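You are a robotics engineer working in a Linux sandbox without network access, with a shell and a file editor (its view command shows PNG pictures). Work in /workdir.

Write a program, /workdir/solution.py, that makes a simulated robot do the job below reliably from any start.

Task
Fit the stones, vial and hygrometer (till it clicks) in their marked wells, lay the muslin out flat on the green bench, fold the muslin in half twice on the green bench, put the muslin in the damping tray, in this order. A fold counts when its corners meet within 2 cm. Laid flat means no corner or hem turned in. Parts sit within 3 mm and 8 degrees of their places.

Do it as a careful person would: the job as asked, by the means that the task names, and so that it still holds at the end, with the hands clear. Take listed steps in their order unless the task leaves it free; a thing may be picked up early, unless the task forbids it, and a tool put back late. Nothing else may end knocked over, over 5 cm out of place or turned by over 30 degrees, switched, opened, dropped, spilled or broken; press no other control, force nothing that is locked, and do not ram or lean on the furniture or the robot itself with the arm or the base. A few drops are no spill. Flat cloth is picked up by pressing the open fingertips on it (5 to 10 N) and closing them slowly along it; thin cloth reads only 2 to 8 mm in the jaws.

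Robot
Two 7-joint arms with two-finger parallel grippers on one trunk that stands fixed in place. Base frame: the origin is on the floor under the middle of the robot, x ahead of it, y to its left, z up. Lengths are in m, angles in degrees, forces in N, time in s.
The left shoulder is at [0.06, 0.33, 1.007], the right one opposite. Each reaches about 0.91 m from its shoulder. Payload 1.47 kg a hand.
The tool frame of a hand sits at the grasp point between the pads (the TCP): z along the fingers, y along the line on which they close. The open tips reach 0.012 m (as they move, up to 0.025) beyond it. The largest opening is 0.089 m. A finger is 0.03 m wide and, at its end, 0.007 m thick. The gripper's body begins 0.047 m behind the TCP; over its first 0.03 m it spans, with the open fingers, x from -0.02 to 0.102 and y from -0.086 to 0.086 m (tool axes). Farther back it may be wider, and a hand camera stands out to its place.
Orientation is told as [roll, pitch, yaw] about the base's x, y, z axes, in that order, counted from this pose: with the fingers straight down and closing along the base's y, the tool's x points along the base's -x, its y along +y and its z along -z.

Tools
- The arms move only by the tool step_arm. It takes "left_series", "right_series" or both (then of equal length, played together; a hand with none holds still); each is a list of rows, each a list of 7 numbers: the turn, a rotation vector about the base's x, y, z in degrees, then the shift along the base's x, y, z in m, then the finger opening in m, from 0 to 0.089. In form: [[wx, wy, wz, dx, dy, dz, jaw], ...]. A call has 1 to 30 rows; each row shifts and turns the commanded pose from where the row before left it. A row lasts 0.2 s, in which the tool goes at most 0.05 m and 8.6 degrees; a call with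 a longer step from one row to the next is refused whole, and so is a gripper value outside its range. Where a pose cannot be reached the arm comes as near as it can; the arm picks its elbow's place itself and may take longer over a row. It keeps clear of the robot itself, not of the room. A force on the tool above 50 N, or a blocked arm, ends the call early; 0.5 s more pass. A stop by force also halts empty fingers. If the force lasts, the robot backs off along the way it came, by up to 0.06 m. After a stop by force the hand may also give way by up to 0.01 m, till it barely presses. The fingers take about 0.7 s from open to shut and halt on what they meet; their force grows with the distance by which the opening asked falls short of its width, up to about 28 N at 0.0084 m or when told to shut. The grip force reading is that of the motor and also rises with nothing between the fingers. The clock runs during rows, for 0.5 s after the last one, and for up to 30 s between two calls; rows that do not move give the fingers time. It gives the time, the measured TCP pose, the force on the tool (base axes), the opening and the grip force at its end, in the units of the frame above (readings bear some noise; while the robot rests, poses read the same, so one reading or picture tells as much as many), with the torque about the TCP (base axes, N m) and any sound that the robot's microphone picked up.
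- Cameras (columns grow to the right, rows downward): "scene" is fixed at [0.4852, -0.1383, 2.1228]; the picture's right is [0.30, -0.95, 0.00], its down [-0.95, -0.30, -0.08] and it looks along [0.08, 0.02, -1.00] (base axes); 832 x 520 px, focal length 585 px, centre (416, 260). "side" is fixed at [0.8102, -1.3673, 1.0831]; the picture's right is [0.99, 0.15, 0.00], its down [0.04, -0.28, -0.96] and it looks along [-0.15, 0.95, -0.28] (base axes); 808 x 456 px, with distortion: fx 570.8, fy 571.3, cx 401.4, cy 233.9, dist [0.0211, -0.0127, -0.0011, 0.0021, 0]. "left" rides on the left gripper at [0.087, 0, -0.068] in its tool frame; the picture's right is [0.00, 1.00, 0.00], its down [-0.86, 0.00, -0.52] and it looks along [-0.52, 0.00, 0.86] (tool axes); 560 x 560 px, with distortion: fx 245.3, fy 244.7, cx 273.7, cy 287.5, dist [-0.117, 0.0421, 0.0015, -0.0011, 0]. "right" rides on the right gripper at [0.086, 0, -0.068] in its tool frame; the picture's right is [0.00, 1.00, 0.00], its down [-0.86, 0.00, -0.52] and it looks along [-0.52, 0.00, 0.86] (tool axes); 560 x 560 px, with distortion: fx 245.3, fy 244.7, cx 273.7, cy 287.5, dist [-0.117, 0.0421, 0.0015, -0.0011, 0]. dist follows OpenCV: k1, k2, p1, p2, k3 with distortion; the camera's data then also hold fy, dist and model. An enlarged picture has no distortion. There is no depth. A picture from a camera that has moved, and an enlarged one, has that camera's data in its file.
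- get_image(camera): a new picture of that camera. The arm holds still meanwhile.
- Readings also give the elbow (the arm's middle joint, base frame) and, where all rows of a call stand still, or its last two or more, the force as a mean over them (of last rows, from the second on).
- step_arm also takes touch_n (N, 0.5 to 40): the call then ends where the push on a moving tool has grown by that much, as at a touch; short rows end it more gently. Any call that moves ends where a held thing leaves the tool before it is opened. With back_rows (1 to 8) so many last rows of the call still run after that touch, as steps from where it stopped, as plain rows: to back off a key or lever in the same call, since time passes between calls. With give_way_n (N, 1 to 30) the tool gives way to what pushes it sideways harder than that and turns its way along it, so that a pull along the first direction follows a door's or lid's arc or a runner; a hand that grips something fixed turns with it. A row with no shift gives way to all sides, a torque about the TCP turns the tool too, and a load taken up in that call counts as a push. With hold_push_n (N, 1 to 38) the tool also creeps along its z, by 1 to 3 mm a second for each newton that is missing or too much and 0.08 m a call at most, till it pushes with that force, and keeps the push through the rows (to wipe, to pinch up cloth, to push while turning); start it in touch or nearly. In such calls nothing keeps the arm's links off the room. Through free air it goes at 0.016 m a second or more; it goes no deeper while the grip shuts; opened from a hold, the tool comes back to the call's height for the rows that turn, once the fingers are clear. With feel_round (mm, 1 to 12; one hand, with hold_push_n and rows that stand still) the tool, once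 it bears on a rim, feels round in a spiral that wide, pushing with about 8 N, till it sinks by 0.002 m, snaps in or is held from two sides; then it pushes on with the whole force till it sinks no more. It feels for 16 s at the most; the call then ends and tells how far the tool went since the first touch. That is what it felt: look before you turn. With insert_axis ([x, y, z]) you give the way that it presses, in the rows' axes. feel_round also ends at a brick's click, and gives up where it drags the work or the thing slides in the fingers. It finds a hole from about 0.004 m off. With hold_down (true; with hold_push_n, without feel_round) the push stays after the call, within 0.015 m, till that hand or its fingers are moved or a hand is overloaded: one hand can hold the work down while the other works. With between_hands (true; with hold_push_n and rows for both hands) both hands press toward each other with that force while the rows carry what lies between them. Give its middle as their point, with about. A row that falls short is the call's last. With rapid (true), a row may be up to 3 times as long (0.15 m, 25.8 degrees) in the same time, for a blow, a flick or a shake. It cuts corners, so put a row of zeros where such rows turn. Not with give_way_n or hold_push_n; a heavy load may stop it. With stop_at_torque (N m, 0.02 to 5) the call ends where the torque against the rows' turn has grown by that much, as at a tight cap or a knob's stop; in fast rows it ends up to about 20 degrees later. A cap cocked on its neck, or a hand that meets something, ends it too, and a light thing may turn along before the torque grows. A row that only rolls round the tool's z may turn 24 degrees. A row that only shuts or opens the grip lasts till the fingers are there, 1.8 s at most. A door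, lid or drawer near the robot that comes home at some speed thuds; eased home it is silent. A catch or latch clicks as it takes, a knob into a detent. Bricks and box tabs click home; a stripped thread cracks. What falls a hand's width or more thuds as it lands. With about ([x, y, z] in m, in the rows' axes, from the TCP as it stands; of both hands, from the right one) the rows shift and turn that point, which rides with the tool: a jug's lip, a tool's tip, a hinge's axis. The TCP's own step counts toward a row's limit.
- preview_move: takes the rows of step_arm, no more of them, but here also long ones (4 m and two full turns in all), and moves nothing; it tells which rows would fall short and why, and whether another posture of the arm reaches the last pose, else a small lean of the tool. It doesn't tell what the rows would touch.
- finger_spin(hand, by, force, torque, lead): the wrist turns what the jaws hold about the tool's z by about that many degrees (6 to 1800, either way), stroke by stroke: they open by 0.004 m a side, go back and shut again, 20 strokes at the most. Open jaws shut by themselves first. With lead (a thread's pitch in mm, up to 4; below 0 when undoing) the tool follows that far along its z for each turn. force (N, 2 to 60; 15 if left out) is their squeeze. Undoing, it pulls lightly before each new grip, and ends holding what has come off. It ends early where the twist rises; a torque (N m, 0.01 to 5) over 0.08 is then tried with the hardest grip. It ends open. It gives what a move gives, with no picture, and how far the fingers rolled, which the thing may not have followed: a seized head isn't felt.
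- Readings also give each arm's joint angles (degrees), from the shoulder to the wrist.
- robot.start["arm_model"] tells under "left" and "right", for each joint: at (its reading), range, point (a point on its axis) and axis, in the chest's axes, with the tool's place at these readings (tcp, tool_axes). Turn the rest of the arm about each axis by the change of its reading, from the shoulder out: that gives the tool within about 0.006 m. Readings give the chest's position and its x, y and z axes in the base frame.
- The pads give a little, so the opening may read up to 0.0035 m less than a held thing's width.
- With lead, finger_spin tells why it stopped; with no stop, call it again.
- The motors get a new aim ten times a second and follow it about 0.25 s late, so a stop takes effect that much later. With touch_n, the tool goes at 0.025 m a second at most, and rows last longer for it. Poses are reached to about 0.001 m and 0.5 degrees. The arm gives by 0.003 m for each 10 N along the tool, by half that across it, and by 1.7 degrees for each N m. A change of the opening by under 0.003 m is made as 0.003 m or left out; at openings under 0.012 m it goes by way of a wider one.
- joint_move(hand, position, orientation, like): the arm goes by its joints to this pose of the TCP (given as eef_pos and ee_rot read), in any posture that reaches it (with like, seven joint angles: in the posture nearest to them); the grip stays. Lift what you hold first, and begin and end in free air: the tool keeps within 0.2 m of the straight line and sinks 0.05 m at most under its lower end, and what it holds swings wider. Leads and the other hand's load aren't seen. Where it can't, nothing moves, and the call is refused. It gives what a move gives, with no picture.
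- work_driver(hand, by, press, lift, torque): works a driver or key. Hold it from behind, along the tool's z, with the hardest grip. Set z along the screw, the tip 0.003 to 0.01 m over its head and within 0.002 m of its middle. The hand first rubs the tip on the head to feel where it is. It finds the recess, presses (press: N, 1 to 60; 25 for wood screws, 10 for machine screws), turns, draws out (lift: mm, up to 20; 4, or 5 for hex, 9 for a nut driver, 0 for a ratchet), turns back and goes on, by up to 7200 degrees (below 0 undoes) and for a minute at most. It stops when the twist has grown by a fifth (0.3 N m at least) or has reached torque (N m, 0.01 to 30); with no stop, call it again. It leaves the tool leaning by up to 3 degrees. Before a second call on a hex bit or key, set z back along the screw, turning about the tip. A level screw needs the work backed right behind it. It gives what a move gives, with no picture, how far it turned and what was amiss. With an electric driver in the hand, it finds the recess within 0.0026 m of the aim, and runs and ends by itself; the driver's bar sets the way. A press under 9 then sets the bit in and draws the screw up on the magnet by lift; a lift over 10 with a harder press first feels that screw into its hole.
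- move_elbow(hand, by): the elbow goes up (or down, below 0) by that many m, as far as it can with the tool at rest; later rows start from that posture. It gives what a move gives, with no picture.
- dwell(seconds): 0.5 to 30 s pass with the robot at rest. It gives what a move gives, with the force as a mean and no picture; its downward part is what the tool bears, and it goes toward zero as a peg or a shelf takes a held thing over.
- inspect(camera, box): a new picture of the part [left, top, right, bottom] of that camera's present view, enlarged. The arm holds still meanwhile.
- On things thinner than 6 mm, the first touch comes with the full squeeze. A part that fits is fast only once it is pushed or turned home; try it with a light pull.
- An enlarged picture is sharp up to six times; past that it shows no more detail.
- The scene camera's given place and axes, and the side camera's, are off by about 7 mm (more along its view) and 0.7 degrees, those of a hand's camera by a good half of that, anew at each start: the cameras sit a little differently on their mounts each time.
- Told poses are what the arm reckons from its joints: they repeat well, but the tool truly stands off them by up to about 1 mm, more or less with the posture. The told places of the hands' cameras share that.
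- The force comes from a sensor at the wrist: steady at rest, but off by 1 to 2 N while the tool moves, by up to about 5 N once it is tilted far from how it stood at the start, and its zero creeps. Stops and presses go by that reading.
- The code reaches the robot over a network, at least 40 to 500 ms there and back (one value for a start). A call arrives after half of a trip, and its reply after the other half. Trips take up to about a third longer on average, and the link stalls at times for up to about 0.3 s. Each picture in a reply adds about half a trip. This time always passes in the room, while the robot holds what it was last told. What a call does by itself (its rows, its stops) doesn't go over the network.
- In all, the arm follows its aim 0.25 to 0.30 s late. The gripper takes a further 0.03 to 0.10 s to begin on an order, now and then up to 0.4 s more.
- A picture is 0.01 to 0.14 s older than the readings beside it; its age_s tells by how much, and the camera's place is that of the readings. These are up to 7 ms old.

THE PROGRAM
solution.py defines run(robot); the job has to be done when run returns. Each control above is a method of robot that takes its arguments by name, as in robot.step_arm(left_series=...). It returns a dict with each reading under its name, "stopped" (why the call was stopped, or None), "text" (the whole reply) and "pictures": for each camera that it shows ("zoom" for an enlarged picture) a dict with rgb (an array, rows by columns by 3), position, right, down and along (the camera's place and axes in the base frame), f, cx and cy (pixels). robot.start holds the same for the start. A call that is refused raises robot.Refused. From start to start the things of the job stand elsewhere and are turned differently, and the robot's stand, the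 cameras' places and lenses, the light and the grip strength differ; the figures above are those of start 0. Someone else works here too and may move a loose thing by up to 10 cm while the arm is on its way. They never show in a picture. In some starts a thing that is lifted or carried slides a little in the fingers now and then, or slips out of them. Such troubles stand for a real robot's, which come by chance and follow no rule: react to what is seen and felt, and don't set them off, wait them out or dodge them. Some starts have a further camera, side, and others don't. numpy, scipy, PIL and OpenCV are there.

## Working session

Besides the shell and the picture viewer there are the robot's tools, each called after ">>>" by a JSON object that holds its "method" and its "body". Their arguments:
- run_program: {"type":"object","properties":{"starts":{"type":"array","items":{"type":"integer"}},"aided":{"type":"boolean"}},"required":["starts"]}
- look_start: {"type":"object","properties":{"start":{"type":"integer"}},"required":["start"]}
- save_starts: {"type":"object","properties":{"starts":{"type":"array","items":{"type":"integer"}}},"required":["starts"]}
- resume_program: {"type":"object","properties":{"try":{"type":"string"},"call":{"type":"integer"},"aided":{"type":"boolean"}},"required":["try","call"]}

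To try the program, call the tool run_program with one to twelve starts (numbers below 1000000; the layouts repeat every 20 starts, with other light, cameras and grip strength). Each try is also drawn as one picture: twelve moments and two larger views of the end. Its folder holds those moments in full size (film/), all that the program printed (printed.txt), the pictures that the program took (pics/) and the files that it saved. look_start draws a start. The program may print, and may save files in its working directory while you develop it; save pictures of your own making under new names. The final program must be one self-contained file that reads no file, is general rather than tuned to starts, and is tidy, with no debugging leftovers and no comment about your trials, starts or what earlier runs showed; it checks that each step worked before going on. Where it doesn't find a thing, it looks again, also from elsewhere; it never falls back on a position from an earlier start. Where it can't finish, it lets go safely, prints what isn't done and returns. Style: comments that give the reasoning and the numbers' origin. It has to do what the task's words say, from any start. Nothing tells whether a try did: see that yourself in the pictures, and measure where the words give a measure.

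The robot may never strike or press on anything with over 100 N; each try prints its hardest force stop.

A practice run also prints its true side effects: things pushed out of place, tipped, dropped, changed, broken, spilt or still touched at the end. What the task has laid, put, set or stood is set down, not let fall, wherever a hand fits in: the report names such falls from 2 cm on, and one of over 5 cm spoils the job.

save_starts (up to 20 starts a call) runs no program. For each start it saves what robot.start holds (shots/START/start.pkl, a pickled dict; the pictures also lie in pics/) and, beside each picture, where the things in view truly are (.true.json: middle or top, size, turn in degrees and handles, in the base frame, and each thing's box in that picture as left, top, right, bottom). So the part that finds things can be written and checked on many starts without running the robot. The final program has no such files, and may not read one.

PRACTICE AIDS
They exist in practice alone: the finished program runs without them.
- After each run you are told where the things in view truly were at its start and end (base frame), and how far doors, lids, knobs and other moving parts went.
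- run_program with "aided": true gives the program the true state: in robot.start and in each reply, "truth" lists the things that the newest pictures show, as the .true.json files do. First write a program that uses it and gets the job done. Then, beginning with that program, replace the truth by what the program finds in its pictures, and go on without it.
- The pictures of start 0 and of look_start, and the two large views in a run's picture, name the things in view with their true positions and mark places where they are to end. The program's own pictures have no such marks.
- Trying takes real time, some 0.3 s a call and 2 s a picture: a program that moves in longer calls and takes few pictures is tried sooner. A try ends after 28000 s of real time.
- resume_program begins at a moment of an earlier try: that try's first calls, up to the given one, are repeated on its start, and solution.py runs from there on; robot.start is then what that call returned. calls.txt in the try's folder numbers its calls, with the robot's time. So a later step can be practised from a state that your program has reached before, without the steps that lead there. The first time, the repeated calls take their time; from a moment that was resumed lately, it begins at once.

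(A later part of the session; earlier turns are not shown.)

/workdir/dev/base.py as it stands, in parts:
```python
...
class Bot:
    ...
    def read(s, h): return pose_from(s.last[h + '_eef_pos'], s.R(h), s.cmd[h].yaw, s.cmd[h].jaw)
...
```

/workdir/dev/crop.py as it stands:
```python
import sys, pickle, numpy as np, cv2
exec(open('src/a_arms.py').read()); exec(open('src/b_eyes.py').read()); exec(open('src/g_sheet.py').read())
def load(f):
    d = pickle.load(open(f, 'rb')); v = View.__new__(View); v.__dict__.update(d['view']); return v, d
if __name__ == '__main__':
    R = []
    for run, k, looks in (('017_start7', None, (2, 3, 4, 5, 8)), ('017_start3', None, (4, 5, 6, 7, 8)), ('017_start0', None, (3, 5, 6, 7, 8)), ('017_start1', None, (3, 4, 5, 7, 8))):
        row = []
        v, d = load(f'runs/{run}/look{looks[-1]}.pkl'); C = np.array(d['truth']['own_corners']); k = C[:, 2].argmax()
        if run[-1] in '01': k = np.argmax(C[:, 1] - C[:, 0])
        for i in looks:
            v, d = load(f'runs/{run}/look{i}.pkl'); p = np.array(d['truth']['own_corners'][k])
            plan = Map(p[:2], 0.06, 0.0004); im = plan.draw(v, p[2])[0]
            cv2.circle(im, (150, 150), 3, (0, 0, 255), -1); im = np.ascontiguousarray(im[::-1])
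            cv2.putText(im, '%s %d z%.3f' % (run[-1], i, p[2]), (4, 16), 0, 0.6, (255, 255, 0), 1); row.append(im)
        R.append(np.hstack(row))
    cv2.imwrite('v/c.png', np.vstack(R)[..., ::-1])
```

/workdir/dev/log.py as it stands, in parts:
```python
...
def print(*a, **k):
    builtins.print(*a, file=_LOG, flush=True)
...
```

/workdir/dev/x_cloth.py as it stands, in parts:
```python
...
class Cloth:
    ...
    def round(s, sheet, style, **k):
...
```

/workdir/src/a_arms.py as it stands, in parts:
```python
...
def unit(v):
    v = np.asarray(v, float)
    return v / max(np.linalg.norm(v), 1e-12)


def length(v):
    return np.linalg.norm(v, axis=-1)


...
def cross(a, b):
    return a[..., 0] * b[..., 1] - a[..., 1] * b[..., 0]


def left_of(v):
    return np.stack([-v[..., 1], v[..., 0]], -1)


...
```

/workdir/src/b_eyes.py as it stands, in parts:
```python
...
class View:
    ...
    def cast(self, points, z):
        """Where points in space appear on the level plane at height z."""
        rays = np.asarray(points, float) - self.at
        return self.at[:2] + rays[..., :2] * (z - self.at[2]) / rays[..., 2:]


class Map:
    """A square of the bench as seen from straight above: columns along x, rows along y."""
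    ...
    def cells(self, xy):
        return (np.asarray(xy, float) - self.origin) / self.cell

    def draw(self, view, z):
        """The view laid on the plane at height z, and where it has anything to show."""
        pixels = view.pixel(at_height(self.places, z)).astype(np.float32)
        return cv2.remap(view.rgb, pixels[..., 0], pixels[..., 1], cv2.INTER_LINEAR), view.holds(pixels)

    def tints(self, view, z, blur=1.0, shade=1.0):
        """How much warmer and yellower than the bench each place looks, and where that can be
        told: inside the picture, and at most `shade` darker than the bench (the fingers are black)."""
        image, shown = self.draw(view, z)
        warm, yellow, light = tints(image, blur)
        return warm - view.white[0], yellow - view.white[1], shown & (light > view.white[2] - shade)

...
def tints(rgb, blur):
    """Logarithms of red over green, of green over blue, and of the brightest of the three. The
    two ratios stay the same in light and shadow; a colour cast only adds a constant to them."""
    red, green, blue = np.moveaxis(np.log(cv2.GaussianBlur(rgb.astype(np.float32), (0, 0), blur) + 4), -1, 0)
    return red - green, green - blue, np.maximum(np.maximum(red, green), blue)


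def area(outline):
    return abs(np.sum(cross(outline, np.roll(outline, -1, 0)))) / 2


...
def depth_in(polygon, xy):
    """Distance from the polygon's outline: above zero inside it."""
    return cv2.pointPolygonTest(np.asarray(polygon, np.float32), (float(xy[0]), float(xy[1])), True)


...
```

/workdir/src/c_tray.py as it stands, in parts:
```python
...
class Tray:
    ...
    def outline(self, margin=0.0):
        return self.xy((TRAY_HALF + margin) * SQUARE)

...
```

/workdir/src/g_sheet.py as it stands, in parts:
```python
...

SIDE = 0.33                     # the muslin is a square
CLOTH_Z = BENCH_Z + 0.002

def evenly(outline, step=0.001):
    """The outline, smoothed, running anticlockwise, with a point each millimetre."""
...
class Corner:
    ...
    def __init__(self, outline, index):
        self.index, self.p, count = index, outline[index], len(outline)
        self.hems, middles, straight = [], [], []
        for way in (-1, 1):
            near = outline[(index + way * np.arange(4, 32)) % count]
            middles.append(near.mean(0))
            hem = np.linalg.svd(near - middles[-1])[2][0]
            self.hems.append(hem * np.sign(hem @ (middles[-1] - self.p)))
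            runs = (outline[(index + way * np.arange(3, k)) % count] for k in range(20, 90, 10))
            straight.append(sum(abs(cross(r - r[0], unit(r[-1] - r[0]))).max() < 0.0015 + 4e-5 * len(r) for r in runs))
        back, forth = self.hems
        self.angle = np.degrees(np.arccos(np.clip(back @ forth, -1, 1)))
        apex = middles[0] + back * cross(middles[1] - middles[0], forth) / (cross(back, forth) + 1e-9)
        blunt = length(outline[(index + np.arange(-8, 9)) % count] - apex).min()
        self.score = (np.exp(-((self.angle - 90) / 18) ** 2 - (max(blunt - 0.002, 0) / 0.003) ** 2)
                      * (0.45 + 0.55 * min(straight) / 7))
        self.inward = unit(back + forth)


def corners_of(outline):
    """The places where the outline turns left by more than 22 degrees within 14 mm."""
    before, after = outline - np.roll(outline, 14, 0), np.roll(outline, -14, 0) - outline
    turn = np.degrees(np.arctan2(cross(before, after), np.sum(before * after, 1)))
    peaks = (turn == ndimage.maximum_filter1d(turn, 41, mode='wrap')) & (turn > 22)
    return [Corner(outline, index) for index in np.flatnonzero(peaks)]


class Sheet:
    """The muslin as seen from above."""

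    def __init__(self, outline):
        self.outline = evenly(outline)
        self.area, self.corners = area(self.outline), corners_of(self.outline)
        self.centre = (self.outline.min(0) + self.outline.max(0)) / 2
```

```bash
cd /workdir; python - <<'EOF'
s = open('src/g_sheet.py').read()
s = s.replace("SIDE = 0.33                     # the muslin is a square\n", "SIDES = np.array([0.329, 0.348])        # the muslin's two sides\n")
s = s[:s.index('class Sheet:')] + '''def frame_of(outline):
    """The four points, anticlockwise, where the straight lines through the outline's sides meet."""
    box = cv2.boxPoints(cv2.minAreaRect(outline.astype(np.float32))).astype(float)
    box = box if cross(box[1] - box[0], box[2] - box[1]) > 0 else box[::-1]
    lines = []
    for start, end, opposite in zip(box, np.roll(box, -1, 0), np.roll(box, 1, 0)):
        way = unit(end - start)
        along, inward = (outline - start) @ way, (outline - start) @ left_of(way)
        side = (abs(along / length(end - start) - 0.5) < 0.36) & (inward < length(opposite - start) / 2)
        if side.sum() < 10:
            return box
        slope, offset = np.polyfit(along[side], inward[side], 1)
        lines.append((start + offset * left_of(way), way + slope * left_of(way)))
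    return np.array([p + u * cross(q - p, v) / cross(u, v) for (p, u), (q, v) in zip(lines[-1:] + lines, lines)])


class Sheet:
    """The muslin as seen from above. Of its frame, `gaps` tell how far the cloth stays short of
    each corner, `dent` how far a side strays from its line, and `sides` how long the sides are."""

    def __init__(self, outline):
        self.outline = evenly(outline)
        self.open = area(self.outline) / SIDES.prod()
        self.corners, self.frame = corners_of(self.outline), frame_of(self.outline)
        self.centre = (self.outline.min(0) + self.outline.max(0)) / 2
        self.sides = length(np.roll(self.frame, -1, 0) - self.frame)
        self.gaps = np.array([max(-depth_in(self.outline, p), 0) for p in self.frame])
        self.dent = max(abs(depth_in(self.frame, p)) for p in self.outline[::3]
                        if length(self.frame - p).min() > 0.04 or p is None) if self.open > 0.05 else 1.0
'''
open('src/g_sheet.py', 'w').write(s)
EOF
cat > dev/t15.py <<'EOF'
import glob
exec(open('dev/crop.py').read().split("if __name__")[0])
np.set_printoptions(linewidth=200, suppress=True)
for f in sorted(glob.glob('runs/01[5-9]*/look*.pkl')):
    v, d = load(f); t = d['truth']
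    if not t or not (t['lies_open'] > 0.8 or f[5:8] in ('015', '016')): continue
    s = Sheet(d['outline']); C = np.array(t['own_corners'])[:, :2]
    miss = [length(C - p).min() for p in s.frame]
    plan = Map(s.centre, 0.02, 0.001); w, y, _ = plan.tints(v, CLOTH_Z)
    print(f[5:-4], d['tag'][:8].ljust(8), t['lies_open'], '%.2f' % s.open, 'sides', (s.sides * 1e3).round().astype(int), 'gap', (s.gaps * 1e3).round().astype(int), 'true', (np.array(miss) * 1e3).round().astype(int), 'dent %.0f' % (s.dent * 1e3), 'tint %.2f %.2f' % (np.median(w), np.median(y)))
EOF
python dev/t15.py
```

```text
015_start2/look1 start    0.94 0.97 sides [341 364 320 317] gap [ 4 12 23  0] true [11  7 39 15] dent 7 tint 0.24 0.05
015_start2/look2 Y away   0.9 0.93 sides [335 311 334 331] gap [5 8 3 5] true [12  4 10 27] dent 7 tint 0.24 0.05
015_start2/look3 D toward 0.88 0.93 sides [333 314 335 332] gap [16  8  1 20] true [23  5 11 38] dent 11 tint 0.24 0.05
015_start2/look4 fold D   0.35 0.37 sides [128 336 137 314] gap [ 2  8  8 16] true [15 85 62 36] dent 8 tint 0.24 0.05
016_start2/look1 start    0.94 0.97 sides [341 364 320 317] gap [ 4 12 23  0] true [11  7 39 15] dent 7 tint 0.24 0.05
016_start2/look2 fold 1   0.5 0.52 sides [170 354 168 361] gap [ 1  7  6 15] true [169   5   3 149] dent 3 tint 0.24 0.05
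016_start2/look3 fold 2   0.26 0.28 sides [169 197 177 176] gap [ 0  5 18 12] true [221 168  21 151] dent 3 tint 0.24 0.05
017_start0/look6 rough<   0.82 0.85 sides [264 309 341 348] gap [26  0 16 15] true [28  7 14 13] dent 10 tint 0.25 0.04
017_start0/look7 X>       0.87 0.90 sides [326 306 338 324] gap [15 12  1  7] true [15 20 11 11] dent 5 tint 0.25 0.06
017_start0/look8 X>       0.82 0.85 sides [333 276 335 317] gap [14 10  1  5] true [15 16 42  8] dent 4 tint 0.25 0.05
017_start1/look3 rough<   0.85 0.88 sides [264 357 337 324] gap [ 0  8 13 33] true [23  7  9 38] dent 13 tint 0.24 0.06
017_start1/look4 XL>      0.83 0.87 sides [284 361 279 349] gap [ 0  2  3 15] true [ 5 48 41 17] dent 3 tint 0.24 0.06
017_start1/look8 XL>      0.83 0.86 sides [282 359 277 347] gap [10  0  4 10] true [18 42 38 11] dent 2 tint 0.24 0.06
017_start3/look5 rough<   0.84 0.87 sides [300 336 346 297] gap [19 16 13 21] true [25 25 15 19] dent 18 tint 0.26 0.07
017_start3/look6 Y>       0.93 0.97 sides [311 345 335 349] gap [16 10  0 17] true [25 13  1 15] dent 10 tint 0.26 0.05
017_start3/look7 Y>       0.95 0.99 sides [322 345 333 353] gap [18 11  0 14] true [28 25  0 12] dent 5 tint 0.26 0.05
017_start3/look8 Y>       0.96 1.00 sides [352 322 352 333] gap [15 19 10  0] true [12 31 13  2] dent 9 tint 0.26 0.05
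017_start5/look3 rough>   0.81 0.84 sides [395 290 248 332] gap [22 31  0 10] true [29 37 35 18] dent 41 tint 0.25 0.05
017_start5/look4 XL<      0.86 0.89 sides [334 304 334 306] gap [1 0 6 5] true [43 27  9  8] dent 2 tint 0.25 0.07
017_start5/look5 XL>      0.87 0.26 sides [142 166 240 250] gap [ 0  0  0 90] true [127 174 149 124] dent 62 tint 0.25 0.04
017_start7/look4 Y>       0.95 1.00 sides [328 351 330 349] gap [10  6  2 13] true [13 10  4 14] dent 3 tint 0.24 0.05
017_start7/look5 Y>       0.98 1.01 sides [333 353 331 349] gap [11  5  2 13] true [14  9  4 14] dent 3 tint 0.24 0.05
017_start7/look6 Y>       0.97 1.01 sides [350 332 352 329] gap [13 12  7  0] true [14 14 11  7] dent 3 tint 0.24 0.05
017_start7/look7 Y>       0.99 1.01 sides [351 332 352 329] gap [13 11  7  0] true [14 14 11  8] dent 3 tint 0.24 0.05
017_start7/look8 Y>       0.97 1.02 sides [333 353 331 352] gap [11  7  0 13] true [15 11  7 14] dent 3 tint 0.24 0.05
018_start7/look1 start    0.95 1.00 sides [328 351 330 348] gap [ 9  6  3 13] true [12 11  5 14] dent 3 tint 0.24 0.05
018_start7/look2 ironed   0.97 1.01 sides [326 344 335 358] gap [11  5  2  4] true [13 10  5  4] dent 2 tint 0.24 0.05
018_start7/look3 Y<       0.98 1.02 sides [331 345 337 355] gap [1 4 5 2] true [5 6 6 3] dent 2 tint 0.24 0.05
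018_start7/look4 Y<       1.0 1.02 sides [334 346 334 357] gap [ 1  4  4 11] true [ 4  4  4 17] dent 2 tint 0.24 0.05
019_start7/look1 start    1.0 1.02 sides [334 345 334 357] gap [ 1  5  4 11] true [ 3  4  4 16] dent 2 tint 0.24 0.05
019_start7/look2 ironed   0.93 0.97 sides [341 362 318 329] gap [ 9  5 18 19] true [12  7 13 20] dent 15 tint 0.24 0.05
```

```bash
cd /workdir; python - <<'EOF'
s = open('src/g_sheet.py').read()
s = s.replace("        blunt = length(outline[(index + np.arange(-8, 9)) % count] - apex).min()\n", "        self.blunt = length(outline[(index + np.arange(-8, 9)) % count] - apex).min()\n").replace("max(blunt - 0.002", "max(self.blunt - 0.002")
open('src/g_sheet.py', 'w').write(s)
EOF
cat > dev/t15.py <<'EOF'
import glob
exec(open('dev/crop.py').read().split("if __name__")[0])
np.set_printoptions(linewidth=200, suppress=True)
R = []
for f in ['017_start3/look6', '017_start3/look7', '017_start3/look8', '017_start7/look4', '018_start7/look2', '018_start7/look3', '018_start7/look4']:
    v, d = load('runs/%s.pkl' % f); t = d['truth']
    s = Sheet(d['outline']); C = np.array(t['own_corners']); col = []
    for p, g in zip(s.frame, s.gaps):
        c = min(s.corners, key=lambda c: length(c.p - p))
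        plan = Map(p + 0.02 * unit(s.centre - p), 0.05, 0.0005); im = plan.draw(v, CLOTH_Z)[0]
        cv2.polylines(im, [plan.cells(s.frame).astype(np.int32)], True, (255, 0, 0))
        q = C[np.argmin(length(C[:, :2] - p))]; cv2.circle(im, tuple(map(int, plan.cells(v.cast(q, CLOTH_Z)))), 2, (0, 0, 255), -1)
        im = np.ascontiguousarray(im[::-1]); cv2.putText(im, 'g%.0f b%.1f a%.0f z%.0f' % (g * 1e3, c.blunt * 1e3, c.angle, (q[2] - .731) * 1e3), (3, 15), 0, 0.55, (255, 255, 0), 1); col.append(im)
    R.append(np.vstack(col))
cv2.imwrite('v/c.png', np.hstack(R)[..., ::-1])
EOF
python dev/t15.py
```

```text
(no output)
```

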